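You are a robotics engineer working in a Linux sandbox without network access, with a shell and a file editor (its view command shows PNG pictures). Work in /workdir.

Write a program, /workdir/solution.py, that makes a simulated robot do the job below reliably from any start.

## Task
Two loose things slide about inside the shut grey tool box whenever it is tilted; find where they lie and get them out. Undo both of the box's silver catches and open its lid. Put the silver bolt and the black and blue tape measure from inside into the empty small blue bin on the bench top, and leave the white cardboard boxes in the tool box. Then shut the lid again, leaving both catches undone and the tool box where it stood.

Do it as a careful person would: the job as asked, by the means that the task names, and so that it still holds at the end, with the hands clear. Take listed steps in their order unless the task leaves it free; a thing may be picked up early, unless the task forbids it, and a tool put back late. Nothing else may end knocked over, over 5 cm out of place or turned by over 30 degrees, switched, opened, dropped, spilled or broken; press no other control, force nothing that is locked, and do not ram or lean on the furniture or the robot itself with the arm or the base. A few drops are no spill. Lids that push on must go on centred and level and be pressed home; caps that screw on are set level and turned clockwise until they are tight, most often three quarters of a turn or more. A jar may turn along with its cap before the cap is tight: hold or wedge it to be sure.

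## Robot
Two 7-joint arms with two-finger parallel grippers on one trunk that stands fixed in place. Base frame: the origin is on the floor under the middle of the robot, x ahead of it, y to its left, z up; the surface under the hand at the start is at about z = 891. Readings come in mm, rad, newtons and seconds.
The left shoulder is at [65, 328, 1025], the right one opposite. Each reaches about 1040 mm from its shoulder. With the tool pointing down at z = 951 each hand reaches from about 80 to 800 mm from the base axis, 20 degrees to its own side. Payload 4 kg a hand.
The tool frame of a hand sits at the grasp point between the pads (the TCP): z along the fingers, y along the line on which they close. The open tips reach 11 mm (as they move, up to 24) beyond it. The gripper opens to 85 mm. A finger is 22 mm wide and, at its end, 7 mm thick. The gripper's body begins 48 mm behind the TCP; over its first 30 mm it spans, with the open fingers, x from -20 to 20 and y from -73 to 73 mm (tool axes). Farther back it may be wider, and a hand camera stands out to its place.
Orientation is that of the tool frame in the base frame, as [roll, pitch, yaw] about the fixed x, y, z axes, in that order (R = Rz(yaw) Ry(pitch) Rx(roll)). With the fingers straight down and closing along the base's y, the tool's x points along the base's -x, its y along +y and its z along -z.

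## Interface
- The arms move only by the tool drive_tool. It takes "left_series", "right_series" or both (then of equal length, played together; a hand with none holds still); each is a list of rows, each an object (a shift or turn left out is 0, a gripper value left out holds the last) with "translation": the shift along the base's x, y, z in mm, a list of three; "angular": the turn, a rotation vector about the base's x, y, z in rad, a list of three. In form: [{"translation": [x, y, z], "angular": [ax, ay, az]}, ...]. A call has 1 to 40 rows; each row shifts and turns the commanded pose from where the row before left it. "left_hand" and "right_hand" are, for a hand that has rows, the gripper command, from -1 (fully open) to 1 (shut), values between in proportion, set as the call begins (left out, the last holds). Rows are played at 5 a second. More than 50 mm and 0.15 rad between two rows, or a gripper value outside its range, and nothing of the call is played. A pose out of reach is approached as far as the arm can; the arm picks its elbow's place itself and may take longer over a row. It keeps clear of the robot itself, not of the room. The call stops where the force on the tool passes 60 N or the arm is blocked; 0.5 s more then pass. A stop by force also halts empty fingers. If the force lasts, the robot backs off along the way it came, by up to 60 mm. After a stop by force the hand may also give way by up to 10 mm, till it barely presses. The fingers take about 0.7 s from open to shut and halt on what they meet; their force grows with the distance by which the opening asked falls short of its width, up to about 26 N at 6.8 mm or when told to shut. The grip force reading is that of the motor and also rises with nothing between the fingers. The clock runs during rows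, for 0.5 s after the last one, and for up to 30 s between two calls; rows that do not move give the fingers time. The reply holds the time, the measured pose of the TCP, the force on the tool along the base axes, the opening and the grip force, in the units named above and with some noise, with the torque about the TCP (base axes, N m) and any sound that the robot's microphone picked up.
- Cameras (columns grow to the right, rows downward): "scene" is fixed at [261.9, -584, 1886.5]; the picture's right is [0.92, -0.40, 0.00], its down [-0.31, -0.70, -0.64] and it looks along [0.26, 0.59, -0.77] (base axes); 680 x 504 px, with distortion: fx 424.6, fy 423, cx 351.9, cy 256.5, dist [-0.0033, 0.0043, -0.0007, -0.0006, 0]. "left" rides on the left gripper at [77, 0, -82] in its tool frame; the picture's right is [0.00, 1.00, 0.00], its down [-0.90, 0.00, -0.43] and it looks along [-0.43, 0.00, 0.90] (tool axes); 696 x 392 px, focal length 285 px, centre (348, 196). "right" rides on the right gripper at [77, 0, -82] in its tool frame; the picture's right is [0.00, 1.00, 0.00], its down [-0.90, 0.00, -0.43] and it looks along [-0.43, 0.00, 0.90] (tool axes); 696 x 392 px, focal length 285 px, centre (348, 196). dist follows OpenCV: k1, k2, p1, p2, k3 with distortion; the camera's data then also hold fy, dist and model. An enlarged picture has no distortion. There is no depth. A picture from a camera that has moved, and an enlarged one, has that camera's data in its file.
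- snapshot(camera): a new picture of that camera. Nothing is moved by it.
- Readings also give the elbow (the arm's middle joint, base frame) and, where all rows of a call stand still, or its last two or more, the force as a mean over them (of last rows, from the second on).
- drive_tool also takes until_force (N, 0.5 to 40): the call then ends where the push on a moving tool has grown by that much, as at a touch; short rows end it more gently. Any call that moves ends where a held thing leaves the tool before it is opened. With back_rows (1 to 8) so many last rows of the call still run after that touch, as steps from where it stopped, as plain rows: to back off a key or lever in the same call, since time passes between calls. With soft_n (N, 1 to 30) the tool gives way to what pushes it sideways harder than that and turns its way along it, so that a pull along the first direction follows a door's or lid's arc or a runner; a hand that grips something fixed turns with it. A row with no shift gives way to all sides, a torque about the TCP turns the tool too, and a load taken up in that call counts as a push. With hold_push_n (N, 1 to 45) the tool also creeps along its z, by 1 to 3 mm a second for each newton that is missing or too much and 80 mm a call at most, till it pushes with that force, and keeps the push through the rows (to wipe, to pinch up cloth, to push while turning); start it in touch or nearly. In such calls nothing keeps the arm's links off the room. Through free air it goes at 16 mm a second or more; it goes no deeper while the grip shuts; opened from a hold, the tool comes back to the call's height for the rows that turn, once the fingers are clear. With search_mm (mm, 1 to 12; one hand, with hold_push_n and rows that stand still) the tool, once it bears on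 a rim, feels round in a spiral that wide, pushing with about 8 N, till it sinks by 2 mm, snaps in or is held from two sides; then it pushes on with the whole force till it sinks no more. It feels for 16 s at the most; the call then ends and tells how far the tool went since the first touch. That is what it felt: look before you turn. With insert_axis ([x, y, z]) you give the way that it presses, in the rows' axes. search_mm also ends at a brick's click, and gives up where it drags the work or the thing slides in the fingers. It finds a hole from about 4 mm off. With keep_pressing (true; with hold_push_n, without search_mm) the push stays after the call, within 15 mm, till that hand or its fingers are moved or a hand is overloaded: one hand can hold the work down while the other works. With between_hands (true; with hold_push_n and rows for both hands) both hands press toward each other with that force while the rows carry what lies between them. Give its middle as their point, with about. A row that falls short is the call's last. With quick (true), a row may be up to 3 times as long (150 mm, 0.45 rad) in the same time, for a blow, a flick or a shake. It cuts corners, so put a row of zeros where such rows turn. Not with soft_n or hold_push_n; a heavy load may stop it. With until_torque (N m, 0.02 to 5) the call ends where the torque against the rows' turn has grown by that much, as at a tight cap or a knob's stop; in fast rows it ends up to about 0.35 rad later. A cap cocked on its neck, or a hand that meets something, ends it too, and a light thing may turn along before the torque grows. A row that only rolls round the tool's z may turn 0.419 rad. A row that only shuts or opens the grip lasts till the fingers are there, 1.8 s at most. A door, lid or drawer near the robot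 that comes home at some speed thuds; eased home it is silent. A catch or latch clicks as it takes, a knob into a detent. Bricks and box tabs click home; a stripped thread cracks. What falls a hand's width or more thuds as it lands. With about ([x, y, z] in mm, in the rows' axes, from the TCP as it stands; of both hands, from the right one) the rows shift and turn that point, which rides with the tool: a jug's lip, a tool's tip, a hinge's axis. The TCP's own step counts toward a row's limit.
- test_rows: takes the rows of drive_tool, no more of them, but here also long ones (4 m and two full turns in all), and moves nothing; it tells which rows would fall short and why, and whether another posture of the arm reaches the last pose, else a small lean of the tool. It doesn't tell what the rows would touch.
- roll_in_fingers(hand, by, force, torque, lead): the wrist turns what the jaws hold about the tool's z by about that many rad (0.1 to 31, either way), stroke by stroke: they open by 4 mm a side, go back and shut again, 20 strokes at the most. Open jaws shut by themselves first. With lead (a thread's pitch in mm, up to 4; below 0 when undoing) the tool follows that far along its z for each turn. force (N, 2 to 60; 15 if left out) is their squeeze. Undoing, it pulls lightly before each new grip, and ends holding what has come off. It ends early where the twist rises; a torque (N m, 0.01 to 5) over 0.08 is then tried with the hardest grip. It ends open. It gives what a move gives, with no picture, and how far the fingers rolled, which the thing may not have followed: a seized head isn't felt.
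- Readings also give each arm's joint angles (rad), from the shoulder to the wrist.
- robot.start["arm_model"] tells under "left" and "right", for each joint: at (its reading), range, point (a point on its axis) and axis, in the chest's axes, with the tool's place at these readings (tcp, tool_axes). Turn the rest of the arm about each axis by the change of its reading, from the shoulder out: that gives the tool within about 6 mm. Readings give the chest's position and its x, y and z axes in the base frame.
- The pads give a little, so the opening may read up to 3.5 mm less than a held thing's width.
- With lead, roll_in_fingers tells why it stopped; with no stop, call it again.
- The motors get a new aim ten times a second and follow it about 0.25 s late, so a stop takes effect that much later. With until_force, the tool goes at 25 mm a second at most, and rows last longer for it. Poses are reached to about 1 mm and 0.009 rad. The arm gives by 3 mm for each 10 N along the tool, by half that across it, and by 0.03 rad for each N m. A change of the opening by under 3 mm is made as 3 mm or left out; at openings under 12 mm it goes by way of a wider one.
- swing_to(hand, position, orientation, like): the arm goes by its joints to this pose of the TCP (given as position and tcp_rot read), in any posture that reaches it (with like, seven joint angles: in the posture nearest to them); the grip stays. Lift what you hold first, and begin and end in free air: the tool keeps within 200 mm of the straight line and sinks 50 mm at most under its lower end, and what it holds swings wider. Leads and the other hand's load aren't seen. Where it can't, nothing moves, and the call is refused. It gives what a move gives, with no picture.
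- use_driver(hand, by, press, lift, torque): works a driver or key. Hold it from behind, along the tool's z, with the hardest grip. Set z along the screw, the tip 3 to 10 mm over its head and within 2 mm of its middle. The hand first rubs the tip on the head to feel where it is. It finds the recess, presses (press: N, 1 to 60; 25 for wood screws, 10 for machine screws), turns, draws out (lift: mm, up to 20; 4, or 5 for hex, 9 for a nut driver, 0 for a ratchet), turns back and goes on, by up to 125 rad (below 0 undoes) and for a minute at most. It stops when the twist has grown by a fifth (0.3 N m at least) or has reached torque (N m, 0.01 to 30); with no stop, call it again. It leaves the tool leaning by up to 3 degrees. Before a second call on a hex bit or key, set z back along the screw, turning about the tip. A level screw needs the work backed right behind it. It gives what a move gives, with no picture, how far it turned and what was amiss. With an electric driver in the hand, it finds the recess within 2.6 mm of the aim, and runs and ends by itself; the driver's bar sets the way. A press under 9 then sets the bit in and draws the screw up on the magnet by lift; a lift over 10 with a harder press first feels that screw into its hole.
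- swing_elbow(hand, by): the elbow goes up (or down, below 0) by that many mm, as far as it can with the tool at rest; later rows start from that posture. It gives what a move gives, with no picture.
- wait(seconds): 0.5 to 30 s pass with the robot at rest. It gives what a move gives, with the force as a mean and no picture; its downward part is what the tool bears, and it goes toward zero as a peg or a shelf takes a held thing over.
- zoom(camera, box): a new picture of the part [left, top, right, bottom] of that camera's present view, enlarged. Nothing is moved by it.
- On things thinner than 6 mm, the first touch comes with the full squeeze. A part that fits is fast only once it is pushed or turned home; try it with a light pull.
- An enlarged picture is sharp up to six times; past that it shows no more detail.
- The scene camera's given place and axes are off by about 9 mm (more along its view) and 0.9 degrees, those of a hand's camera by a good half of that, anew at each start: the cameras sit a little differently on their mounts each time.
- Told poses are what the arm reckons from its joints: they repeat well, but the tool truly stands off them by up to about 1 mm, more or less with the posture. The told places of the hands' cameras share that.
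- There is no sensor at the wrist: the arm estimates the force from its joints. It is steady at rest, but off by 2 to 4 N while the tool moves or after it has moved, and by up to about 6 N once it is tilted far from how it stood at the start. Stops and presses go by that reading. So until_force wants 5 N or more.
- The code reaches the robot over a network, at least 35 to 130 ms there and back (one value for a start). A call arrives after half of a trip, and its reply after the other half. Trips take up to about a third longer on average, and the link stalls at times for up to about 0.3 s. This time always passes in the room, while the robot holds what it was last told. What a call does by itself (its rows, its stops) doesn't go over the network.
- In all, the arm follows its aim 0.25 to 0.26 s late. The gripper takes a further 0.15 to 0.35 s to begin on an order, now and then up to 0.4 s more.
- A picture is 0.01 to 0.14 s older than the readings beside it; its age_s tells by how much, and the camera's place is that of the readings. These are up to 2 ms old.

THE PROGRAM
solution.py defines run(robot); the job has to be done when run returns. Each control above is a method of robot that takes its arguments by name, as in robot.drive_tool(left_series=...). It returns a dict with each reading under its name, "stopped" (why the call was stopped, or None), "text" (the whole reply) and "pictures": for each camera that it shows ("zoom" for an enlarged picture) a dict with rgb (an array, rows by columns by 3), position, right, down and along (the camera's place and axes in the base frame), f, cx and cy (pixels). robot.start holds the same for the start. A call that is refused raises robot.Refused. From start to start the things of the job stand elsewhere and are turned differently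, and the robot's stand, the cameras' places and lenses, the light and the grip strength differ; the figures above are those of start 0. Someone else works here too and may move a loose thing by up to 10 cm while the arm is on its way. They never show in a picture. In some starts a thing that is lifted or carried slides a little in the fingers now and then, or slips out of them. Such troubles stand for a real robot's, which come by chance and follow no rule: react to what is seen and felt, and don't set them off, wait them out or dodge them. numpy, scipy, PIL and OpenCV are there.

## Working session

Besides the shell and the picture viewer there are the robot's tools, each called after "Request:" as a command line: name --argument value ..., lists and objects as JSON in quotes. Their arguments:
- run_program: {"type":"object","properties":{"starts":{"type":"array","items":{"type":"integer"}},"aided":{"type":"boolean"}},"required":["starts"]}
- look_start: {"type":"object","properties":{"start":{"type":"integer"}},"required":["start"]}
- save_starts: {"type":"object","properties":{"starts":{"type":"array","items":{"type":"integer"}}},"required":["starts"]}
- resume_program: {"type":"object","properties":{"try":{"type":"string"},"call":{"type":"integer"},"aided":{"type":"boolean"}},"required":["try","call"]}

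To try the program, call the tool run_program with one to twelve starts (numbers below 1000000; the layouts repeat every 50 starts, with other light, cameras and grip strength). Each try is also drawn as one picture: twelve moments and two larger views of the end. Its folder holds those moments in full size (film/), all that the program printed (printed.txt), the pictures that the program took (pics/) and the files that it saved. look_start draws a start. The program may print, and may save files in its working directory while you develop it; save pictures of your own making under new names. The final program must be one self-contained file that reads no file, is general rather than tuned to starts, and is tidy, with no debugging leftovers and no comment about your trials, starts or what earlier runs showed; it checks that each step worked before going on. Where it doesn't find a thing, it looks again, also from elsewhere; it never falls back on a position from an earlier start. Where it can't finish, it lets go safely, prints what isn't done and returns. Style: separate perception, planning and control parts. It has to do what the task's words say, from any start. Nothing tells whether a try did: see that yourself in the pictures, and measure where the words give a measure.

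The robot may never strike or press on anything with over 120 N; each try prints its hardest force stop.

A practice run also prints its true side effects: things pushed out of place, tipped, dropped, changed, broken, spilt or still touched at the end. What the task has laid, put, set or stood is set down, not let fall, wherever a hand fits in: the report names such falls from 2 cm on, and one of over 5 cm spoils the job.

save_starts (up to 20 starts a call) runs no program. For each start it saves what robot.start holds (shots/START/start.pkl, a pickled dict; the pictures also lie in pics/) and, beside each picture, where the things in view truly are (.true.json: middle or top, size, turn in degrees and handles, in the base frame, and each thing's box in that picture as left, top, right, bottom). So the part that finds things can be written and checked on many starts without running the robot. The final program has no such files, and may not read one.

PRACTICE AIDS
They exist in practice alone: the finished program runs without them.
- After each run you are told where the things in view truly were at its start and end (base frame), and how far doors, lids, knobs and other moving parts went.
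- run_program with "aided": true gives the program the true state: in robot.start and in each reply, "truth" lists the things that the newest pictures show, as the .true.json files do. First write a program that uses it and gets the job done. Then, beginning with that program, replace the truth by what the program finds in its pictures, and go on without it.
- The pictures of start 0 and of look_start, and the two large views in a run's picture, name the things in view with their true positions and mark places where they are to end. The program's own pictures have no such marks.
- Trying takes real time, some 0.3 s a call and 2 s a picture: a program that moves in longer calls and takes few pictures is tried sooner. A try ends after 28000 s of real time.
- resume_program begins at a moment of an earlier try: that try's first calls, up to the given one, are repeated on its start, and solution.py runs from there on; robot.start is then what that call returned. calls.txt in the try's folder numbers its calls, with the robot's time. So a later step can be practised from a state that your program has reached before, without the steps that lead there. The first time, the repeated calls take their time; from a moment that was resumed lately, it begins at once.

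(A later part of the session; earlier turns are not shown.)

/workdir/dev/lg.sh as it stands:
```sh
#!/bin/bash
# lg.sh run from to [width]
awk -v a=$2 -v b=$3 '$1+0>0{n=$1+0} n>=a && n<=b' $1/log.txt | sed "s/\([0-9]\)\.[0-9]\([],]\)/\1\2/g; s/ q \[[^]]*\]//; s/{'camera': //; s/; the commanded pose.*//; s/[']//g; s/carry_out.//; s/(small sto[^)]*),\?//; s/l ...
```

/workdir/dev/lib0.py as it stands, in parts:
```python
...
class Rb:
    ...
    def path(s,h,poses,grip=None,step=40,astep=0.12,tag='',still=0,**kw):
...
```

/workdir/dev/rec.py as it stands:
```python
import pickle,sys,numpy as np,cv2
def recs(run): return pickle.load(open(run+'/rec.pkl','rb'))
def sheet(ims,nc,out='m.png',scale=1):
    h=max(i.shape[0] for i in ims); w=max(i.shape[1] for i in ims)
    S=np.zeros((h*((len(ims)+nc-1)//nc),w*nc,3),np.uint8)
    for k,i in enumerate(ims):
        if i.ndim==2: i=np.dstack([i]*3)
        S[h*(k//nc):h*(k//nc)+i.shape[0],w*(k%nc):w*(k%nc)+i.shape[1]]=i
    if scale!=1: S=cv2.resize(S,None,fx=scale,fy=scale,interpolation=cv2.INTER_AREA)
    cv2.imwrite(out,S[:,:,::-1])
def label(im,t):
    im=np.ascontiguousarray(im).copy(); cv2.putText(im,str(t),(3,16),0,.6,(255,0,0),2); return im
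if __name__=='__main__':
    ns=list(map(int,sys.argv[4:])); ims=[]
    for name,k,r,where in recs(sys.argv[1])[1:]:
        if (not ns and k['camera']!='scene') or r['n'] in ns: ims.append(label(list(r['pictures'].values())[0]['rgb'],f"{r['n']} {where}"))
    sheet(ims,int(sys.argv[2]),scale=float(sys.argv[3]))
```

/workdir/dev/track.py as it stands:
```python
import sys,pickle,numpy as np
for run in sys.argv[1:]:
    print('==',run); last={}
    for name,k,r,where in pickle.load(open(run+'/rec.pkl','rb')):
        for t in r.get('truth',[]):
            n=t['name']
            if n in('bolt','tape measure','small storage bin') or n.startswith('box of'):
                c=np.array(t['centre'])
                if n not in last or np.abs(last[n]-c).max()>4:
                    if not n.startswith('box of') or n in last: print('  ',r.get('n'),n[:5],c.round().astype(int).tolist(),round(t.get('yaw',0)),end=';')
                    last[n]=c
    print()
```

```bash
cd /workdir && python3 dev/track.py runs/016_start{89,20,119,87,161}; grep -h "fall short\|out of reach\|blocked" runs/016*/log.txt | cut -c1-330; echo; grep -B1 "^track ToolBox" runs/016_start20/log.txt | grep -v "^--" | cut -c1-60 | paste - - | awk '{print $1,$(NF-4),$(NF-3),$(NF-2),$(NF-1)}' | paste -s -d';'; dev/lg.sh runs/016_start20 61 84 130 | grep -v "PIC"; dev/lg.sh runs/016_start119 84 104 130 | grep -v "PIC\|TRAVEL"
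```

```text
== runs/016_start89
   None small [425, -423, 966] 174;   56 bolt [600, 150, 904] -90;   56 tape  [599, 242, 928] -90;   78 bolt [593, 158, 903] -81;   96 bolt [590, 152, 903] -80;   111 bolt [431, -383, 1072] -93;   116 bolt [430, -383, 903] -93;   139 tape  [421, -469, 1092] 84;   147 tape  [422, -467, 928] 84;
== runs/016_start20
   None small [789, -242, 966] -128;   56 bolt [672, 177, 904] -45;   56 tape  [607, 241, 928] -45;   77 bolt [639, -67, 900] -1;   93 bolt [591, 11, 900] -6;   106 bolt [839, -286, 1072] -39;   111 bolt [839, -281, 904] -39;   136 tape  [635, -98, 924] -90;   136 box o [728, 126, 921] -45;   151 tape  [776, -229, 1095] -35;   156 tape  [773, -230, 928] -37;   164 box o [533, 317, 921] -45;
== runs/016_start119
   None small [414, -353, 966] 7;   56 bolt [600, 100, 904] -90;   56 tape  [599, 192, 928] -90;   73 bolt [415, -348, 1072] -84;   78 bolt [414, -346, 904] -85;   114 tape  [427, -433, 1089] 97;   119 tape  [428, -432, 928] 97;
== runs/016_start87
   None small [336, -434, 966] 171;   56 bolt [550, 100, 904] -90;   56 tape  [550, 191, 928] -90;   75 bolt [339, -390, 1072] 99;   80 bolt [340, -390, 904] 99;   103 tape  [327, -482, 1097] 81;   108 tape  [331, -483, 928] 81;
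== runs/016_start161
   None small [406, -334, 966] -22;   56 bolt [600, 200, 904] -90;   56 tape  [599, 291, 928] -90;   73 bolt [411, -325, 1072] -111;   78 bolt [409, -322, 904] -114;   97 tape  [383, -390, 1104] 69;   102 tape  [385, -392, 928] 68;
142 carry_out/move/inspect_bin/look_at/travel/can_follow right hand would fall short: row 15 (row 15: joint 1, 6 at its end (1 is at the shoulder); short by 13.0 mm and 0.07 rad; another posture of the arm reaches the last pose)
143 carry_out/move/inspect_bin/look_at/travel/follow r t 307.5 [399.6, -456.0, 1230.0] F [1.1, 1.4, 1.3] gap 48.4 0.1 q [-3.1, -0.3, -2.0, 1.1, -0.6, 2.0, 2.3] ['right hand out of reach, approached as far as the arm can: row 15 (row 15: joint 1, 6 at its end (1 is at the shoulder); short by 13.0 mm and 0.07 rad)']
144 carry_out/move/inspect_bin/look_at/travel/follow r t 312.7 [399.6, -456.2, 1229.1] F [1.1, 0.2, 1.1] gap 48.4 0.0 q [-3.1, -0.3, -2.0, 1.1, -0.6, 2.1, 2.3] ['right hand out of reach, approached as far as the arm can: row 23 (row 23: joint 1, 6 at its end (1 is at the shoulder); short by 13.0 mm and 0.07 rad)']

17 0.95 [638. 211.3] 45.0;18 [637.1 212. ] 44.9;22 0.97 [637.2 212.2] 45.2;30 0.97 [637.2 212.3] 44.9;31 0.97 [637.1 212.3] 44.9;35 0.93 [635.6 212.5] 45.5;43 0.97 [637.6 212.2] 44.9;44 0.97 [637.6 212.2] 44.9;48 [637.4 212. ] 44.9;56 0.99 [636.8 213.1] 44.8;59 0.87 [636.9 215.5] 44.7;60 0.88 [637. 215.6] 44.7;119 0.9 [637.6 215.8] 44.6;164 0.82 [633.2 219.9] 44.9;168 0.97 [628.7 220.2] 44.4;178 0.96 [628.4 219.3] 44.4;179 0.96 [628.6 219.3] 44.4;180 0.96 [628.7 219.4] 44.3
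62 move/look_for/TRAVEL l t 112.5 [634, 221, 1086] F [-0, -2, -0] gap 84.8 0.1 
bolt 1.26 [670. 179. 895.]
64 move/pick_up/set_gap l t 115.3 [634, 221, 1086] F [-0, -2, -0] gap 41.6 0.0 
66 move/pick_up/TRAVEL l t 117.6 [661, 188, 998] F [-0, -1, 1] gap 41.6 0.0 
bolt 1.13 [669. 180. 895.]
68 move/pick_up/follow l t 121.7 [670, 179, 923] F [-0, -0, -0] gap 41.6 0.1 
69 move/pick_up/set_gap l t 123.6 [670, 179, 923] F [-0, -0, -0] gap 9.6 24.8 
70 move/pick_up/follow l t 125.0 [661, 188, 998] F [0, -2, -0] gap 9.6 24.7 
72 move/set_down/hover/TRAVEL l t 129.0 [635, -67, 1087] F [1, -1, 0] gap 9.6 24.9 
73 move/set_down/follow l t 136.7 [635, -67, 920] F [-2, 1, 4] gap 9.6 24.5 
74 move/set_down/release/set_gap l t 138.3 [635, -67, 920] F [-1, 1, -0] gap 25.6 0.0 
76 is_in_bin/find/look_for/TRAVEL l t 141.0 [581, -66, 1082] F [0, -0, -0] gap 25.6 0.0 
bolt 1.08 [640. -66. 891.]
79 move/look_for/activate/TRAVEL l t 149.8 [195, 619, 1355] F [-0, 0, -0] gap 25.6 0.0 
81 move/look_for/TRAVEL r t 156.3 [585, -62, 1081] F [-0, -0, 0] gap 85.1 0.2 
bolt 1.0 [640. -67. 891.]
83 move/pick_up/set_gap r t 159.2 [585, -62, 1081] F [-0, -1, 0] gap 41.6 0.0 
track ToolBox 0.7 [602.6 153] -0.3 104.9
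track ToolBox 0.7 [602.4 153] -0.4 104.9
track ToolBox 0.71 [602.4 153] -0.4 104.9
tape 1.59 [599. 193. 895.]
tape 1.28 [599. 193. 895.]
tape 1.36 [597. 191. 895.]
tape 1.1 [601. 193. 895.]
90 move/pick_up/set_gap r t 176.0 [526, 188, 1101] F [0, 0, -0] gap 64.4 0.1 
tape 1.32 [610. 156. 895.]
tape 1.26 [606. 198. 895.]
track ToolBox 0.78 [603.2 153] -0.4 104.9
track ToolBox 0.76 [603.1 153] -0.4 104.8
track ToolBox 0.78 [603.3 153] -0.4 104.8
tape 1.62 [600. 192. 895.]
tape 1.29 [600. 194. 895.]
tape 1.39 [598. 190. 895.]
tape 1.16 [602. 192. 895.]
104 move/pick_up/set_gap r t 218.1 [527, 189, 1101] F [-1, -0, 0] gap 64.4 0.1 
```

```bash
cd /workdir && dev/lg.sh runs/016_start20 85 90 130 | grep -v "PIC"; dev/lg.sh runs/016_start20 120 134 130 | grep -v "PIC";  dev/lg.sh runs/016_start20 163 168 130 | grep -v "PIC"; grep "^1[0-4][0-9] .* r t" runs/016_start89/log.txt | sed 's/carry_out.//; s/ F \[.* q / /' | cut -c1-150 | grep -v set_gap; python3 - <<'E'
import sys; sys.path.insert(0,'dev')
from rec import *
ims=[]
for run,ns in (('runs/016_start20',(86,93)),('runs/016_start119',(89,93))):
    for name,k,r,where in recs(run)[1:]:
        if r['n'] in ns: ims.append(label(list(r['pictures'].values())[0]['rgb'],f"{run[-7:]} {r['n']} {k['camera']}"))
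sheet(ims,2)
E
```

```text
85 move/pick_up/TRAVEL r t 161.9 [597, -64, 983] F [-0, -0, 1] gap 41.6 0.0 
bolt 1.02 [636. -67. 891.]
87 move/pick_up/follow r t 166.0 [634, -66, 918] F [0, 0, 2] gap 41.6 0.0 
88 move/pick_up/set_gap r t 167.4 [634, -66, 918] F [0, 0, 2] gap 0.0 20.3 
89 move/pick_up/set_gap r t 169.0 [634, -66, 918] F [0, 0, 2] gap 42.2 0.0 
90 move/pick_up/follow r t 170.4 [597, -64, 984] F [0, 0, 2] gap 42.2 0.0 
121 move/look_for/TRAVEL l t 239.2 [567, 280, 1111] F [0, -0, -0] gap 25.6 0.1 
tape 1.72 [606. 242. 895.]
tape 1.32 [610. 242. 895.]
123 move/pick_up/set_gap l t 242.1 [566, 280, 1111] F [0, -0, -0] gap 64.3 0.1 
125 move/pick_up/TRAVEL l t 244.2 [587, 260, 1007] F [1, -0, 0] gap 64.3 0.0 
tape 1.71 [607. 241. 895.]
tape 1.36 [611. 243. 895.]
127 move/pick_up/follow l t 248.5 [604, 242, 937] F [0, -0, -0] gap 64.3 0.1 
128 move/pick_up/set_gap l t 250.5 [605, 242, 937] F [0, -0, 0] gap 32.0 24.4 
129 move/pick_up/follow l t 251.9 [587, 260, 1008] F [0, -1, -3] gap 32.0 25.7 
131 move/set_down/hover/TRAVEL l t 256.3 [635, -94, 1100] F [-2, -0, -1] gap 32.0 24.6 
132 move/set_down/follow l t 264.1 [635, -95, 937] F [0, 0, -2] gap 32.0 24.4 ["stopped in row 8 (left hand): the force on the too
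133 move/set_down/release/set_gap l t 265.5 [635, -95, 937] F [0, 0, -0] gap 48.3 0.0 
163 is_shut/inspect_box/TRAVEL l t 330.0 [586, 165, 1197] F [0, -0, 0] gap 48.3 0.0 
track ToolBox 0.82 [633.2 219] 44.9 104.6
165 swing_lid/swing_part/set_gap l t 331.5 [586, 165, 1197] F [0, -0, 0] gap 85.1 0.0 
167 swing_lid/swing_part/TRAVEL l t 334.4 [727, 313, 1270] F [-0, -0, 2] gap 85.1 0.1 
track ToolBox 0.97 [628.7 220] 44.4 105.0
100 move/look_for/look_at/travel/follow r t 211.1 [521.7, 169.7, 1082.2] [-2.1, -0.9, -2.6, 0.4, -0.2, 1.7, -1.5] 
104 move/pick_up/travel/follow r t 216.6 [587.5, 144.9, 995.9] [-2.4, -1.0, -2.5, 0.5, -0.7, 1.6, -2.0] 
106 move/pick_up/follow r t 220.7 [586.2, 157.7, 922.3] [-2.4, -1.1, -2.6, 0.5, -0.7, 1.6, -2.0] 
108 move/pick_up/follow r t 223.4 [588.0, 144.7, 996.2] [-2.4, -1.0, -2.5, 0.5, -0.7, 1.6, -2.0] 
110 move/set_down/hover/travel/follow r t 229.4 [429.8, -376.6, 1091.4] [-2.7, -0.3, -2.2, 1.5, -0.4, 1.5, -1.1] 
112 move/set_down/follow r t 237.3 [428.5, -376.5, 922.7] [-2.8, -0.5, -2.2, 1.9, -0.6, 1.1, -0.8] ["stopped in row 8 (right hand): the force on the t
115 move/inspect_bin/look_at/travel/follow r t 242.1 [428.6, -383.5, 1243.2] [-2.3, -0.3, -2.0, 1.0, 0.1, 1.9, -1.3] 
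118 is_in_bin/find/look_for/look_at/travel/follow r t 244.6 [434.3, -321.0, 1084.8] [-2.2, -0.3, -2.0, 1.5, -0.1, 1.5, -1.5] 
121 is_in_bin/find/take_stock/inspect_box/look_at/activate/travel/follow r t 249.7 [195.9, -620.6, 1353.8] [-2.5, 0.5, -2.5, 1.2, 0.8, 1.9, -0.6] 
128 move/look_for/look_at/travel/follow r t 272.7 [519.0, 231.1, 1097.3] [-2.1, -0.9, -2.6, 0.4, -0.2, 1.5, -1.6] 
132 move/pick_up/travel/follow r t 280.2 [598.8, 197.1, 999.6] [-2.4, -1.0, -2.6, 0.7, -0.9, 1.4, -2.0] 
134 move/pick_up/follow r t 284.4 [600.3, 235.2, 934.9] [-2.4, -1.1, -2.6, 0.7, -0.9, 1.3, -2.0] 
136 move/pick_up/follow r t 287.1 [598.5, 196.9, 999.3] [-2.4, -1.0, -2.6, 0.7, -0.9, 1.4, -2.0] 
138 move/set_down/hover/travel/follow r t 295.2 [421.3, -462.6, 1103.3] [-2.6, -0.2, -2.4, 1.6, 0.4, 1.4, 1.5] 
140 move/set_down/follow r t 302.8 [421.4, -460.8, 944.8] [-2.6, -0.4, -2.4, 1.9, 0.3, 0.9, 1.4] ["stopped in row 7 (right hand): the force on the too
143 move/inspect_bin/look_at/travel/follow r t 307.5 [399.6, -456.0, 1230.0] [-3.1, -0.3, -2.0, 1.1, -0.6, 2.0, 2.3] ['right hand out of reach, approa
144 move/inspect_bin/look_at/travel/follow r t 312.7 [399.6, -456.2, 1229.1] [-3.1, -0.3, -2.0, 1.1, -0.6, 2.1, 2.3] ['right hand out of reach, approa
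146 is_in_bin/find/look_for/look_at/travel/follow r t 314.7 [419.6, -480.7, 1117.0] [-2.8, -0.4, -1.9, 1.4, -0.4, 1.6, 2.3] 
149 is_shut/inspect_box/look_at/activate/travel/follow r t 321.7 [196.3, -621.0, 1353.8] [-2.5, -0.3, -0.6, 1.2, -0.6, 1.8, 0.5] 
```

View /workdir/m.png

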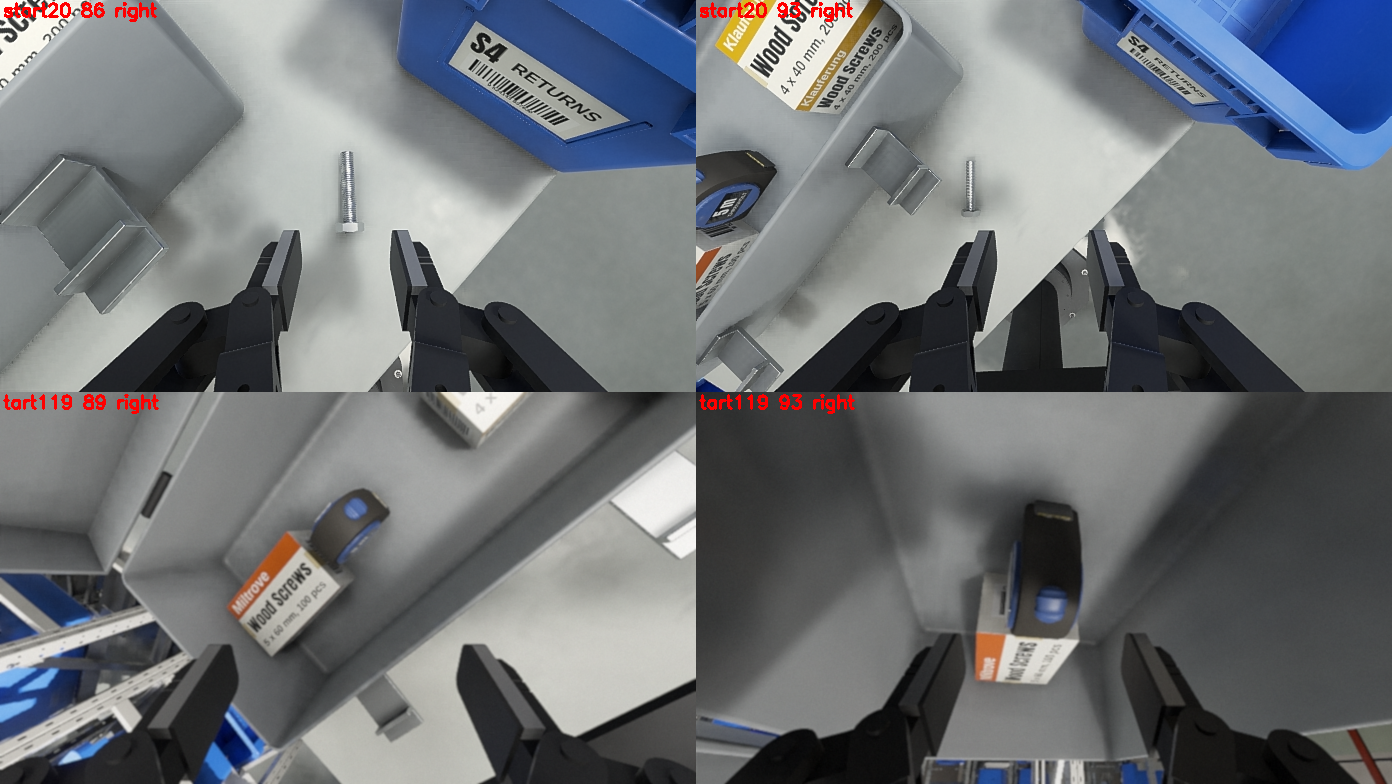

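```bash
cd /workdir && cat src/a_geometry.py src/b_perception.py
```

```text
"""Empty the bolt and the tape measure from the tool box into the small blue bin.

The file has four parts: geometry (frames and the shapes of the things), perception (pictures
to poses), planning (poses to paths) and control (paths to calls of the robot, and the job).
Lengths are in mm and angles in degrees, unless a name says otherwise. Poses are 4 x 4 matrices.
"""
import itertools
from contextlib import suppress
from dataclasses import dataclass, field, replace
from functools import partial
from typing import Callable

import cv2
import numpy as np
from scipy import optimize
from scipy.spatial.transform import Rotation


# ======================================================================================
# Geometry
# ======================================================================================

X, Y, Z = np.eye(3)


def shift(x=0.0, y=0.0, z=0.0):
    pose = np.eye(4)
    pose[:3, 3] = x, y, z
    return pose


def spin(rotation_vector):
    pose = np.eye(4)
    pose[:3, :3] = cv2.Rodrigues(np.asarray(rotation_vector, float))[0]
    return pose


def turn(axis, angle):
    return spin(axis * np.radians(angle))


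def planar(x, y, heading, z=0.0):
    return shift(x, y, z) @ turn(Z, heading)


def about(point, rotation):
    """The given rotation, made about a point."""
    return shift(*point) @ rotation @ shift(*-np.asarray(point))


def inverse(pose):
    return np.linalg.inv(pose)


def apply(pose, points):
    return np.asarray(points, float) @ pose[:3, :3].T + pose[:3, 3]


def place_of(pose):
    return pose[:3, 3]


def heading_of(pose):
    return np.degrees(np.arctan2(pose[1, 0], pose[0, 0]))


def unit(vector):
    return vector / np.linalg.norm(vector, axis=-1, keepdims=True)


def step_between(a, b):
    """The shift and the rotation vector (rad), in base axes, that lead from pose a to pose b."""
    return place_of(b) - place_of(a), Rotation.from_matrix(b[:3, :3] @ a[:3, :3].T).as_rotvec()


def apart(a, b):
    """The distance and the angle between two poses."""
    move, rotation = step_between(a, b)
    return np.linalg.norm(move), np.degrees(np.linalg.norm(rotation))


def subdivide(poses, step, angle):
    """The poses after the first one, with enough poses in between to keep the steps small."""
    path = []
    for a, b in zip(poses, poses[1:]):
        move, rotation = step_between(a, b)
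        count = int(np.ceil(max(1.0, *np.divide(apart(a, b), (step, angle))) - 1e-6))
        for part in np.arange(1, count + 1) / count:
            path.append(shift(*move * part) @ about(place_of(a), spin(rotation * part)) @ a)
    return path


@dataclass
class Block:
    """A cuboid: the pose of its middle and its half sizes."""
    pose: np.ndarray
    half: np.ndarray

    @classmethod
    def spanning(cls, frame, xs, ys, zs):
        spans = np.array([xs, ys, zs], float)
        return cls(frame @ shift(*spans.mean(axis=1)), np.ptp(spans, axis=1) / 2)

    def corners(self):
        return apply(self.pose, self.half * list(itertools.product((-1, 1), repeat=3)))

    def distance(self, points):
        """Signed distance of the points from the surface."""
        excess = np.abs((points - place_of(self.pose)) @ self.pose[:3, :3]) - self.half
        outside = np.linalg.norm(np.maximum(excess, 0), axis=-1)
        return outside + np.minimum(excess.max(axis=-1), 0)

    def hides(self, eye, points, margin):
        """Whether the block, grown by the margin, lies between the eye and each of the points."""
        enters, leaves = 0.0, 1.0
        for axis, half in zip(self.pose[:3, :3].T, self.half + margin):
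            start, slope = (eye - place_of(self.pose)) @ axis, points @ axis - eye @ axis + 1e-9
            middle, reach = -start / slope, half / np.abs(slope)
            enters, leaves = np.maximum(enters, middle - reach), np.minimum(leaves, middle + reach)
        return enters < leaves


BENCH_TOP = 891.0


@dataclass
class ToolBox:
    """The tool box. Its frame is under its middle, on the bench: x to the hinge, y to the left."""
    frame: np.ndarray
    lid_angle: float = 0.0

    DEPTH, WIDTH = 105.0, 200.0          # half sizes
    FLOOR, RIM, TOP = 4.0, 124.0, 174.0
    WALL = 3.0
    HINGE = (107.0, 0.0, 124.0)
    HANDLE = ((-9.0, 9.0), (-71.0, 71.0), (194.0, 208.0))
    TAB_WIDTH, TAB_GRIP = 70.0, (-119.0, 0.0, 132.0)
    AJAR, LID_OPEN, LID_STOP = 8.0, 99.0, 105.0
    CATCH_SIDES = {"left": 110.0, "right": -110.0}
    CATCH_WIDTH, CATCH_PIVOT, CATCH_GRIP = 36.0, (-106.0, 0.0, 94.0), (-118.5, 0.0, 140.0)
    CATCH_PLATE = ((-120.0, -117.0), (-18.0, 18.0), (89.0, 147.0))
    CATCH_OPEN = 78.0

    def lid_frame(self, angle):
        """The frame of the box, as the lid has carried it along."""
        return self.frame @ about(self.HINGE, turn(Y, angle))

    def catch_frame(self, side, angle):
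        swing = about(self.CATCH_PIVOT, turn(Y, -angle))
        return self.frame @ shift(y=self.CATCH_SIDES[side]) @ swing

    def walls(self):
        depth, width, height = self.DEPTH, self.WIDTH, (0, self.RIM)
        return [Block.spanning(self.frame, *spans, height) for s in (-1, 1) for spans in (
            ((s * depth, s * (depth - self.WALL)), (-width, width)),
            ((-depth, depth), (s * width, s * (width - self.WALL))))]

    def lid(self):
        frame = self.lid_frame(self.lid_angle)
        outline = (-self.DEPTH, self.DEPTH), (-self.WIDTH, self.WIDTH)
        return [Block.spanning(frame, *outline, (self.RIM, self.TOP)),
                Block.spanning(frame, *self.HANDLE)]

    def blocks(self):
        """The room that the box takes, with all the room in which its catches swing."""
        catches = [Block.spanning(self.catch_frame(side, 0), (-160, -105), (-18, 18), (80, 145))
                   for side in self.CATCH_SIDES]
        return self.walls() + self.lid() + catches

    def floor(self):
        return self.frame @ shift(z=self.FLOOR), self.DEPTH - 10, self.WIDTH - 10

    def holds(self, point):
        x, y, _ = np.abs(apply(inverse(self.frame), point))
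        return x < self.DEPTH and y < self.WIDTH


@dataclass
class Bin:
    """The small blue bin. Its frame is under its middle, on the bench, with y along it."""
    frame: np.ndarray

    DEPTH, WIDTH = 100.0, 150.0          # half sizes of the rim
    HEIGHT, FLOOR = 150.0, 4.0
    LIP, COLLAR, TAPER = 13.0, 40.0, 4.8

    def blocks(self):
        """The four sloping walls, and the collar that stands out from each of them."""
        blocks = []
        for heading in (0, 90, 180, 270):
            out, along = (self.WIDTH, self.DEPTH) if heading % 180 else (self.DEPTH, self.WIDTH)
            frame = self.frame @ turn(Z, heading) @ shift(out, 0, self.HEIGHT) @ turn(Y, self.TAPER)
            wall = along - 1.5 * self.LIP
            blocks += [Block.spanning(frame, (-self.LIP, 0), (-along, along), (-self.COLLAR, 0)),
                       Block.spanning(frame, (-self.LIP, 4 - self.LIP), (-wall, wall), (-self.HEIGHT, 0))]
        return blocks

    def holds(self, point):
        x, y, z = np.abs(apply(inverse(self.frame), point))
        inset = self.LIP + max(0.0, self.HEIGHT - z) * np.tan(np.radians(self.TAPER))
        return x < self.DEPTH - inset and y < self.WIDTH - inset


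class Crate(Bin):
    """The large blue bin, which is only in the way."""

    DEPTH, WIDTH, HEIGHT = 200.0, 300.0, 320.0
    LIP, COLLAR = 20.0, 60.0


BOLT, TAPE = "bolt", "tape measure"
BOLT_HALF = np.array([29.0, 9.5, 8.5])
BOLT_SHANK = 10.0
TAPE_UPRIGHT = np.array([36.0, 16.0, 33.5])
TAPE_FLAT = np.array([36.0, 33.5, 16.0])
CARTON_HALF = np.array([36.0, 56.0, 26.0])


@dataclass
class World:
    """What is known of the work place. Loose things are blocks, kept under their names."""
    box: ToolBox = None
    bin: Bin = None
    crate: Crate = None
    catches: dict = field(default_factory=dict)
    cartons: list = field(default_factory=list)
    things: dict = field(default_factory=dict)

    def fixtures(self):
        return [block for part in (self.box, self.bin, self.crate) if part for block in part.blocks()]

    def obstacles(self, but=None):
        return self.fixtures() + self.cartons + [b for name, b in self.things.items() if name != but]

    def ground(self, point):
        """The height of the surface under the point."""
        for vessel in (self.box, self.bin):
            if vessel and vessel.holds(point):
                return BENCH_TOP + vessel.FLOOR
        return BENCH_TOP

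    def area_around(self, point, half):
        return shift(point[0], point[1], self.ground(point)), half, half

    def move_vessel(self, which, found):
        """Takes the box or the bin as it was found; what lay in it has gone along."""
        before = getattr(self, which)
        for block in self.cartons + list(self.things.values()):
            if before.holds(place_of(block.pose)) and apart(before.frame, found.frame)[0] > 8:
                block.pose = found.frame @ inverse(before.frame) @ block.pose
        setattr(self, which, found)


FULL_GAP = 85.0
PAD_HALF_WIDTH = 11.0
CAMERA_PLACE = np.array([77.0, 0.0, -82.0])


def tip_length(gap):
    """How far the finger tips reach beyond the TCP: they swing forward as they shut."""
    return np.sqrt(57.15 ** 2 - (gap / 2 - 5.5) ** 2) - 32.6


def pointing(heading, pitch, lean=0.0):
    """A tool that points down, its camera toward the heading; pitch lifts the fingers that way."""
    return turn(Z, heading) @ turn(X, lean) @ turn(Y, -pitch) @ turn(X, 180)


def hand_spheres(gap):
    """The hand as spheres in the tool frame: their centres and their radii."""
    g, tip = gap / 2, tip_length(gap)
    knuckle = np.interp(gap, (10, 45, 85), (57, 61, 63)), np.interp(gap, (10, 45, 85), (-66, -73, -88))
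    rods = [((0, -22, -70), (0, 22, -70), 20),               # palm
            ((0, 0, -110), (0, 0, -270), 42),                # wrist
            ((0, -15, -310), (0, 15, -310), 50),
            ((80, 0, -98), (72, 0, -104), 21),               # camera
            ((58, -33, -155), (58, 33, -155), 18),
            ((-45, 0, -100), (-45, 0, -106), 21)]            # plug
    for s, t in itertools.product((-1, 1), repeat=2):
        rods += [((7.5 * t, s * (g + 3.5), tip - 3.5), (7.5 * t, s * (g + 3.5), tip - 38), 3.5),
                 ((2.5 * t, s * (g + 3.5), tip - 3.5), (2.5 * t, s * (g + 3.5), tip - 8), 3.5),
                 ((4 * t, s * (g + 8), tip - 13), (4 * t, s * (g + 8), tip - 40), 6.5),
                 ((10 * t, s * (g + 9), tip - 47), (7 * t, s * (g + 24), tip - 50), 9),
                 ((7 * t, s * (g + 24), tip - 50), (7 * t, s * knuckle[0], knuckle[1]), 8),
                 ((12 * t, s * (g + 8), tip - 47), (12 * t, 13 * s, -78), 8)]
    centres, radii = [], []
    for a, b, radius in rods:
        count = int(np.linalg.norm(np.subtract(a, b)) / (1.4 * radius)) + 2
        centres.append(np.linspace(a, b, count))
        radii += [radius] * count
    return np.concatenate(centres), np.array(radii, float)


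def hand_hulls(gap):
    """The hand as convex bodies, each a set of points in the tool frame, with some room to spare."""
    ball = unit(np.array([way for way in itertools.product((-1, 0, 1), repeat=3) if any(way)]))
    return [centre + (radius + 3) * ball for centre, radius in zip(*hand_spheres(gap))]


# ======================================================================================
# Perception: cameras and pictures
# ======================================================================================

class Camera:
    """What is particular to a hand's camera: the gains that take out its colour cast, and how
    far it sits off its told place, as a shift and a rotation vector (rad) about the pads."""

    PADS = (0.0, 35.0, 105.0)

    def __init__(self, picture, tool):
        self.tool = inverse(told_pose(picture)) @ tool
        colours = np.float32(picture["rgb"]).reshape(-1, 3) + 1
        tints = colours / colours.mean(axis=1, keepdims=True)
        greys = tints[(np.ptp(tints, axis=1) < 0.35) & (np.abs(colours[:, 1] - 140) < 90)]
        self.gains = 1 / np.median(greys, axis=0) if len(greys) else np.ones(3, np.float32)
        self.error = np.zeros(6)

    def correction(self):
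        return about(self.PADS, spin(self.error[3:])) @ shift(*self.error[:3])


class View:
    """A picture with its camera. The hulls (in the tool frame) are what stands in its way."""

    BEHIND = -9000                           # the pixel given to a point behind the camera

    def __init__(self, picture, camera, hulls=()):
        self.rgb = cv2.GaussianBlur(np.float32(picture["rgb"]) * camera.gains, (0, 0), 0.7)
        self.tones = tone_of(self.rgb)
        self.lens = np.array([[picture["f"], 0, picture["cx"] - 0.5],
                              [0, picture["f"], picture["cy"] - 0.5], [0, 0, 1]])
        self.camera, self.told = camera, told_pose(picture)
        self.tool = self.told @ camera.tool
        self.free = np.pad(np.ones(np.subtract(self.rgb.shape[:2], 6), np.float32), 3)
        for pixels in (self.project(apply(self.tool, hull)) for hull in hulls):
            if pixels.min() > self.BEHIND:
                cv2.fillConvexPoly(self.free, cv2.convexHull(pixels.astype(np.int32)), 0)

    def pose(self):
        return self.told @ self.camera.correction()

    def project(self, points):
        rays = apply(inverse(self.pose()), points) @ self.lens.T
        return np.where(rays[..., 2:] > 5, rays[..., :2] / np.maximum(rays[..., 2:], 5), self.BEHIND)


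def told_pose(picture):
    pose = shift(*picture["position"])
    pose[:3, :3] = np.transpose([picture[axis] for axis in ("right", "down", "along")])
    return pose


def tone_of(rgb):
    return np.log(rgb / 25 + 1)


def sample(image, pixels):
    """The values of an image at an array of pixels; zero outside of it."""
    values = cv2.remap(image, np.float32(pixels.reshape(len(pixels), -1, 2)), None, cv2.INTER_LINEAR)
    return values.reshape(pixels.shape[:-1] + image.shape[2:])


# ======================================================================================
# Perception: searching level planes for the things
# ======================================================================================

class Plane:
    """A level grid over a rectangle and a border, onto which pictures are laid flat."""

    def __init__(self, frame, depth, width, border, step):
        x, y = np.mgrid[-depth - border:depth + border:step, -width - border:width + border:step]
        self.frame, self.step = frame, step
        self.points = apply(frame, np.dstack([x, y, 0 * x]))
        self.allowed = within(x, y, depth, width)

    def layer(self, views, height, feature, blocks=()):
        """A feature of what lies that high over each cell: its mean in the views that show it."""
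        points, total, count = self.points + height * Z, 0, 0
        for view in views:
            pixels = view.project(points)
            free = sample(view.free, pixels)
< truncated lines 383-485 >
... views look most like the open top of a blue bin of that kind."""
    edges, blues = (plane.layer(views, kind.HEIGHT, feature) for feature in (lines, blue))
    borders = plane.layer(views, kind.HEIGHT, lambda rgb: lines(60 * blue(rgb)[..., None]))
    depth, width, lip = kind.DEPTH, kind.WIDTH, kind.LIP

    def pattern(x, y, heading):
        top = within(x, y, depth, width)
        return [(facing(edges + borders, heading), 0.5 * rim_weights(x, y, depth, width)),
                (facing(edges, heading), 0.5 * rim_weights(x, y, depth - lip, width - lip)),
                (blues, mean_of(top) - 0.5 * mean_of(within(x, y, depth + 30, width + 30) & ~top))]

    return kind(plane.search(pattern, np.hypot(depth, width) + 45, range(-90, 90, 3))[0])


def search_for(kind, views, plane, lid_angle=0.0):
    return search_box(views, plane, lid_angle) if kind is ToolBox else search_bin(views, plane, kind)


def find_cartons(view, box):
    """The cardboard boxes in the open tool box, by the coloured band along their white tops."""
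    depth, width, height = CARTON_HALF
    plane = Plane(box.frame @ shift(z=box.FLOOR + height), box.DEPTH - 25, box.WIDTH - 25, 45, 2.0)
    bands = plane.layer([view], height, lambda rgb: blue(rgb[..., ::-1]))
    light = plane.layer([view], height, lambda rgb: tone_of(rgb[..., 0]))
    light = ramp(light - np.median(light), 0.0, 0.3)
    edges = plane.layer([view], height, lines)

    def pattern(x, y, heading):
        top = within(x, y, depth, width)
        band = top & (x > depth - 19)
        return [(bands, mean_of(band) - mean_of(top & ~band)),
                (light, mean_of(top) - mean_of(within(x, y, depth + 8, width + 8) & ~top)),
                (facing(edges, heading), 0.3 * rim_weights(x, y, depth, width))]

    cartons = []
    while True:
        pose, score = plane.search(pattern, 80, range(0, 360, 5))
        if score < 0.9:
            return cartons
        cartons.append(Block(pose, CARTON_HALF))
        plane.allowed &= cartons[-1].distance(plane.points) > depth - 8


def tape_hull(half):
    """Points on the hull of the tape measure, a thick disc with rounded edges."""
    angles = np.linspace(0, 2 * np.pi, 20, endpoint=False)
    rings = [np.c_[size * np.cos(angles), np.full(20, side * along), size * np.sin(angles)]
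             for size, along in ((1.0, 0.7), (0.8, 1.0)) for side in (-1, 1)]
    return np.concatenate(rings)[:, (0, 1, 2) if half[2] > half[1] else (0, 2, 1)] * half


def find_tape(view, area, blocks):
    """The tape measure, upright or flat, or None. It is dark, has a sharp outline, and is blue
    in parts where the ground is not, or the other way round."""
    plane, level, eye = Plane(*area, 55, 2.0), 30.0, place_of(view.pose())
    ground = plane.layer([view], level, lambda rgb: np.stack([rgb.max(axis=2), blue(rgb)]), blocks)
    seen = ground[0] > 0
    if not seen.any():
        return None
    shade, tint = np.percentile(ground[0][seen], 70), np.median(ground[1][seen])
    odd = np.abs(ground[1] - tint) * seen
    dark = np.maximum(ramp(ground[0] / shade, 0.9, 0.5) * seen, odd * (1 - tint))
    odd = cv2.dilate(odd, np.ones((7, 7)))
    spots = plane.layer([view], level, dark_spots)

    def pattern(x, _, heading):
        stance = planar(*near[:2], heading_of(plane.frame) + heading, near[2] + half[2])
        rays = apply(stance, tape_hull(half)) - eye
        cast = eye + rays * (near[2] + level - eye[2]) / rays[:, 2:]
        cells = ((cast - near) @ plane.frame[:3, :3])[:, 1::-1] / plane.step + len(x) // 2
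        contour = cv2.convexHull(np.int32(np.round(16 * cells)))
        shape = cv2.fillConvexPoly(np.zeros(x.shape, np.float32), contour, 1, shift=4)
        contrast = mean_of(shape) - mean_of(cv2.dilate(shape, np.ones((13, 13))) - shape)
        return [(spots, shape * 16 / cv2.arcLength(contour, True)),
                (dark, 0.7 * contrast), (odd, 0.7 * mean_of(shape))]

    best, best_score = None, 1.2
    for half, headings in ((TAPE_UPRIGHT, range(0, 180, 3)), (TAPE_FLAT, range(0, 180, 45))):
        near = np.r_[eye[:2], plane.frame[2, 3]]
        for stride in (4, 1):
            pose, score = plane.search(pattern, 90, headings[::stride])
            near = place_of(pose)
        note("tape", round(score, 2), near.round())
        if score > best_score:
            best, best_score = Block(shift(z=half[2]) @ pose, half), score
    return best


def find_bolt(view, area, blocks):
    """The bolt, or None. It is a gleam between darker flanks, which ends both ways."""
    plane, length = Plane(*area, 45, 1.25), BOLT_HALF[0]
    detail = plane.layer([view], 7, fine_detail, blocks)
    marked = plane.layer([view], 7, lambda rgb: ramp(abs(fine_detail(rgb)), 0.15, 0.7) - 0.2, blocks)

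    def pattern(x, y, _):
        gleam, body = within(x, y, length - 1, 2.5), within(x, y, length, 6.5)
        beyond = within(x, y, length + 22, 6.5) & ~within(x, y, length + 3, 6.5)
        beside = within(x, y, length, 22) & ~within(x, y, length, 12)
        return [(detail, 0.5 * (mean_of(gleam) - mean_of(body & ~within(x, y, length, 3.5)))),
                (marked, mean_of(body) - 0.7 * mean_of(beyond) - 0.7 * mean_of(beside))]

    pose, score = plane.search(pattern, length + 24, range(0, 180, 3))
    note("bolt", round(score, 2), place_of(pose).round())
    return Block(shift(z=BOLT_HALF[2]) @ pose, BOLT_HALF) if score > 0.76 else None


def find_thing(view, world, name, area):
    """The loose thing of that name, or None. The area is a frame on the ground and half sizes."""
    return (find_bolt if name == BOLT else find_tape)(view, area, world.obstacles(but=name))


# ======================================================================================
# Perception: laying the edges of a model on those in the pictures
# ======================================================================================

NARROW, WIDE = (6, 3), (16, 8, 4)            # pixels searched beside an edge, round by round


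def strokes(a, b, spare=0.0, length=16.0):
    """A straight edge as short strokes (pairs of points), sparing some length at both ends."""
    a, b = np.array([a, b], float)
    a, b = a + spare * unit(b - a), b - spare * unit(b - a)
    points = np.linspace(a, b, int(np.linalg.norm(b - a) / length) + 2)
    return np.stack([points[:-1], points[1:]], axis=1)


def outline(depth, width, z, spare):
    corners = [(s * depth, t * width, z) for s, t in ((-1, -1), (-1, 1), (1, 1), (1, -1), (-1, -1))]
    return np.concatenate([strokes(a, b, spare) for a, b in zip(corners, corners[1:])])


class EdgeMatch:
    """For each stroke of a model, the edge that a view shows within some pixels of it."""

    def __init__(self, view, edges, reach):
        ends = view.project(edges)
        self.normals = unit((ends[:, 1] - ends[:, 0]) @ [[0, 1], [-1, 0]] + 1e-9)
        across = np.arange(-reach - 2, reach + 2.1, 0.5)
        along = np.linspace(ends[:, 0], ends[:, 1], 9, axis=1)
        pixels = along[:, None] + across[:, None, None] * self.normals[:, None, None]
        profiles = sample(view.tones, pixels).mean(axis=2)
        slopes = np.sqrt(((profiles[:, 4:] - profiles[:, :-4]) ** 2).mean(axis=2))
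        before, here, after = slopes[:, :-2], slopes[:, 1:-1], slopes[:, 2:]
        bend = np.minimum(before - 2 * here + after, -1e-9)
        offsets = across[3:-3] + np.clip(0.25 * (before - after) / bend, -0.25, 0.25)
        weights = here ** 2 / (here ** 2 + 0.03 ** 2) * (here >= np.maximum(before, after))
        merit = weights * here ** 0.25 * np.exp(-0.5 * (offsets / reach) ** 2)
        best = np.arange(len(ends)), merit.argmax(axis=1)
        self.seen = sample(view.free, pixels).min(axis=(1, 2)) > 0.99
        self.offsets, self.weights = offsets[best], weights[best] * self.seen
        self.pixels = ends.mean(axis=1) + self.offsets[:, None] * self.normals

    def misfit(self, view, edges):
        gaps = (view.project(edges).mean(axis=1) - self.pixels) * self.normals
        return gaps.sum(axis=1) * self.weights


def fit_edges(sketch, spread, reaches):
    """The values, each about as near to zero as its spread says, for which the sketched edges
    (pairs of a view and strokes) lie on those in the pictures. The reaches narrow the search."""
    values = np.zeros(len(spread))
    for reach in reaches:
        matches = [EdgeMatch(view, edges, reach) for view, edges in sketch(values)]

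        def misfit(trial):
            gaps = np.concatenate([m.misfit(*pair) for m, pair in zip(matches, sketch(trial))])
            return np.r_[gaps / (1 + (6 * gaps / reach) ** 2) ** 0.4, 2 * trial / spread]

        values = optimize.least_squares(misfit, values, x_scale=spread, max_nfev=15).x
    return values


def support(sketched, least):
    """The share of the strokes in sight, of at least so many, that the pictures bear out."""
    matches = [EdgeMatch(view, edges, 3) for view, edges in sketched]
    found = sum(m.weights[np.abs(m.offsets) < 2.5].sum() for m in matches)
    return found / max(least, sum(m.seen.sum() for m in matches))


def pad_edges(gap, beyond=0.0):
    """The edges of the pads that stand out against what is behind them, or lines beyond these."""
    side, tip = -PAD_HALF_WIDTH - 0.7 - beyond, tip_length(gap) + 0.4
    return np.concatenate([edge for y in np.multiply((-1, 1), gap / 2 + 0.7 - beyond) for edge in (
        strokes((side, y, tip - 30), (side, y, tip - 6), length=6),
        strokes((-7, y, tip + beyond), (7, y, tip + beyond), length=4))])


def calibrate(camera, pictures, gap):
    """Finds where a camera sits from where its pictures show the dark pads; tells if it could."""
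    views = [View(picture, camera) for picture in pictures]
    lightest = np.max([view.tones.mean(axis=2) for view in views], axis=0)
    offsets = np.stack(np.mgrid[-16:16:0.8, -16:16:0.8, -32:32:1.4], axis=-1)

    def lightness(beyond):
        points = apply(camera.tool, pad_edges(gap, beyond).mean(axis=1))
        rays = (points - offsets[..., None, :]) @ views[0].lens.T
        return sample(lightest, np.concatenate(rays[..., :2] / rays[..., 2:])).mean(axis=-1)

    rough = offsets.reshape(-1, 3)[np.argmax(lightness(0.7) + lightness(2.0) - 2 * lightness(-0.7))]

    def sketch(offset):
        camera.error = np.r_[rough + offset, 0, 0, 0]
        return [(view, apply(view.tool, pad_edges(gap))) for view in views]

    sketched = sketch(fit_edges(sketch, (12, 12, 12), NARROW))
    note("mount", rough, camera.error[:3].round(1), [round(support([pair], 1), 2) for pair in sketched])
    return max(support([pair], len(pair[1])) for pair in sketched) > 0.6


def edges_of(part, lid_turn=0.0):
    """The straight edges by which the tool box or a bin is told in a picture."""
    if not isinstance(part, ToolBox):
        return apply(part.frame, np.concatenate([
            outline(part.DEPTH - inset, part.WIDTH - inset, part.HEIGHT - 0.7, 1.5 * part.LIP)
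            for inset in (0.3, part.LIP)]))
    depth, width, lid_frame = part.DEPTH - 1, part.WIDTH, part.lid_frame(part.lid_angle + lid_turn)
    if part.lid_angle < part.AJAR:
        return apply(lid_frame, outline(depth, width, part.TOP, 4))
    rim = outline(depth, width - 1, part.RIM, 15)
    lid = [strokes((-depth, y, part.RIM), (-depth, y, part.TOP), 3, 8) for y in (-width, width)]
    if part.lid_angle < 60:
        return apply(lid_frame, np.concatenate(lid + [outline(depth, width, part.TOP, 4)]))
    lid += [rim, strokes((-depth, -width, part.TOP), (-depth, width, part.TOP), 4)]
    return np.concatenate([apply(lid_frame, np.concatenate(lid)), apply(part.frame, rim)])


def fit(part, views, reaches, lid_play=0.01, tuned=None):
    """The tool box or bin, moved till its edges lie on those in the views, and their support.
    The lid may turn by about its play; a camera that is given is corrected along the way."""
    seat = tuned and tuned.error.copy()
    spread = (15, 15, 4, lid_play) + (3 * (1.5,) + 3 * (0.012,) if tuned else ())

    def moved(values):
        return replace(part, frame=part.frame @ planar(*values[:3]))

    def sketch(values):
        if tuned:
            tuned.error = seat + values[4:]
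        edges = edges_of(moved(values), values[3])
        return [(view, edges) for view in views]

    best = fit_edges(sketch, spread, reaches)
    fitted = moved(best)
    if isinstance(part, ToolBox):
        fitted.lid_angle = max(0.0, part.lid_angle + best[3])
    return fitted, support(sketch(best), 15)


def survey_for(kind, views):
    """The tool box or a bin, wherever it is within reach, if the views show it well; or None."""
    plane = Plane(shift(650, 0, BENCH_TOP), 650, 850, 150, 5.0)
    part, _ = fit(search_for(kind, views, plane), views, WIDE)
    edges = edges_of(part)
    share = max(support([(view, edges)], 0.8 * len(edges)) for view in views)
    note("survey", kind.__name__, round(share, 2), place_of(part.frame).round(), round(heading_of(part.frame)))
    return part if share > 0.66 else None


def track(part, view, lid_play=0.01, roaming=False, least=0.55):
    """The tool box or the small bin as the view shows it at its last place, or, if it is roaming,
    anywhere near there. None if less than the least share of its edges is borne out."""
    def guesses():
        yield part, NARROW
        yield part, WIDE
        if roaming:
            plane = Plane(part.frame, 160, 160, 250, 5.0)
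            yield search_for(type(part), [view], plane, getattr(part, "lid_angle", 0.0)), WIDE

    best = None
    for guess, reaches in guesses():
        fitted, share = fit(guess, [view], reaches, lid_play)
        note("track", type(part).__name__, round(share, 2), place_of(fitted.frame)[:2].round(1), round(heading_of(fitted.frame), 1), round(getattr(fitted, "lid_angle", 0), 1))
        if share > least:
            best, least = fitted, share + 0.08
        if share > 0.8:
            break
    return best


def track_lid(box, view):
    """The tool box with its lid at whichever angle the view shows it; or None."""
    def merit(guess):
        match = EdgeMatch(view, edges_of(guess), 6)
        return (match.weights * (1 - np.abs(match.offsets) / 10) - 0.3)[match.seen].sum()

    guesses = [replace(box, lid_angle=angle) for angle in np.arange(0, box.LID_STOP + 2, 0.75)]
    return track(max(guesses, key=merit), view, lid_play=3.0)


def catch_angle(box, side, view):
    """How far the view shows a catch to stand out from the box; zero if it does not."""
    (face, _), (left, right), (_, end) = box.CATCH_PLATE
    edges = np.concatenate([strokes((face, left, end), (face, right, end), 2, 4)] +
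                           [strokes((face, y, end - 25), (face, y, end), 1, 6) for y in (left, right)])
    angles = np.arange(36, 82, 2)
    shares = [support([(view, apply(box.catch_frame(side, angle), edges))], len(edges))
              for angle in angles]
    note("catch", np.round(shares, 1))
    return angles[shares >= np.maximum(0.76, max(shares) - 0.2)].max(initial=0)
```

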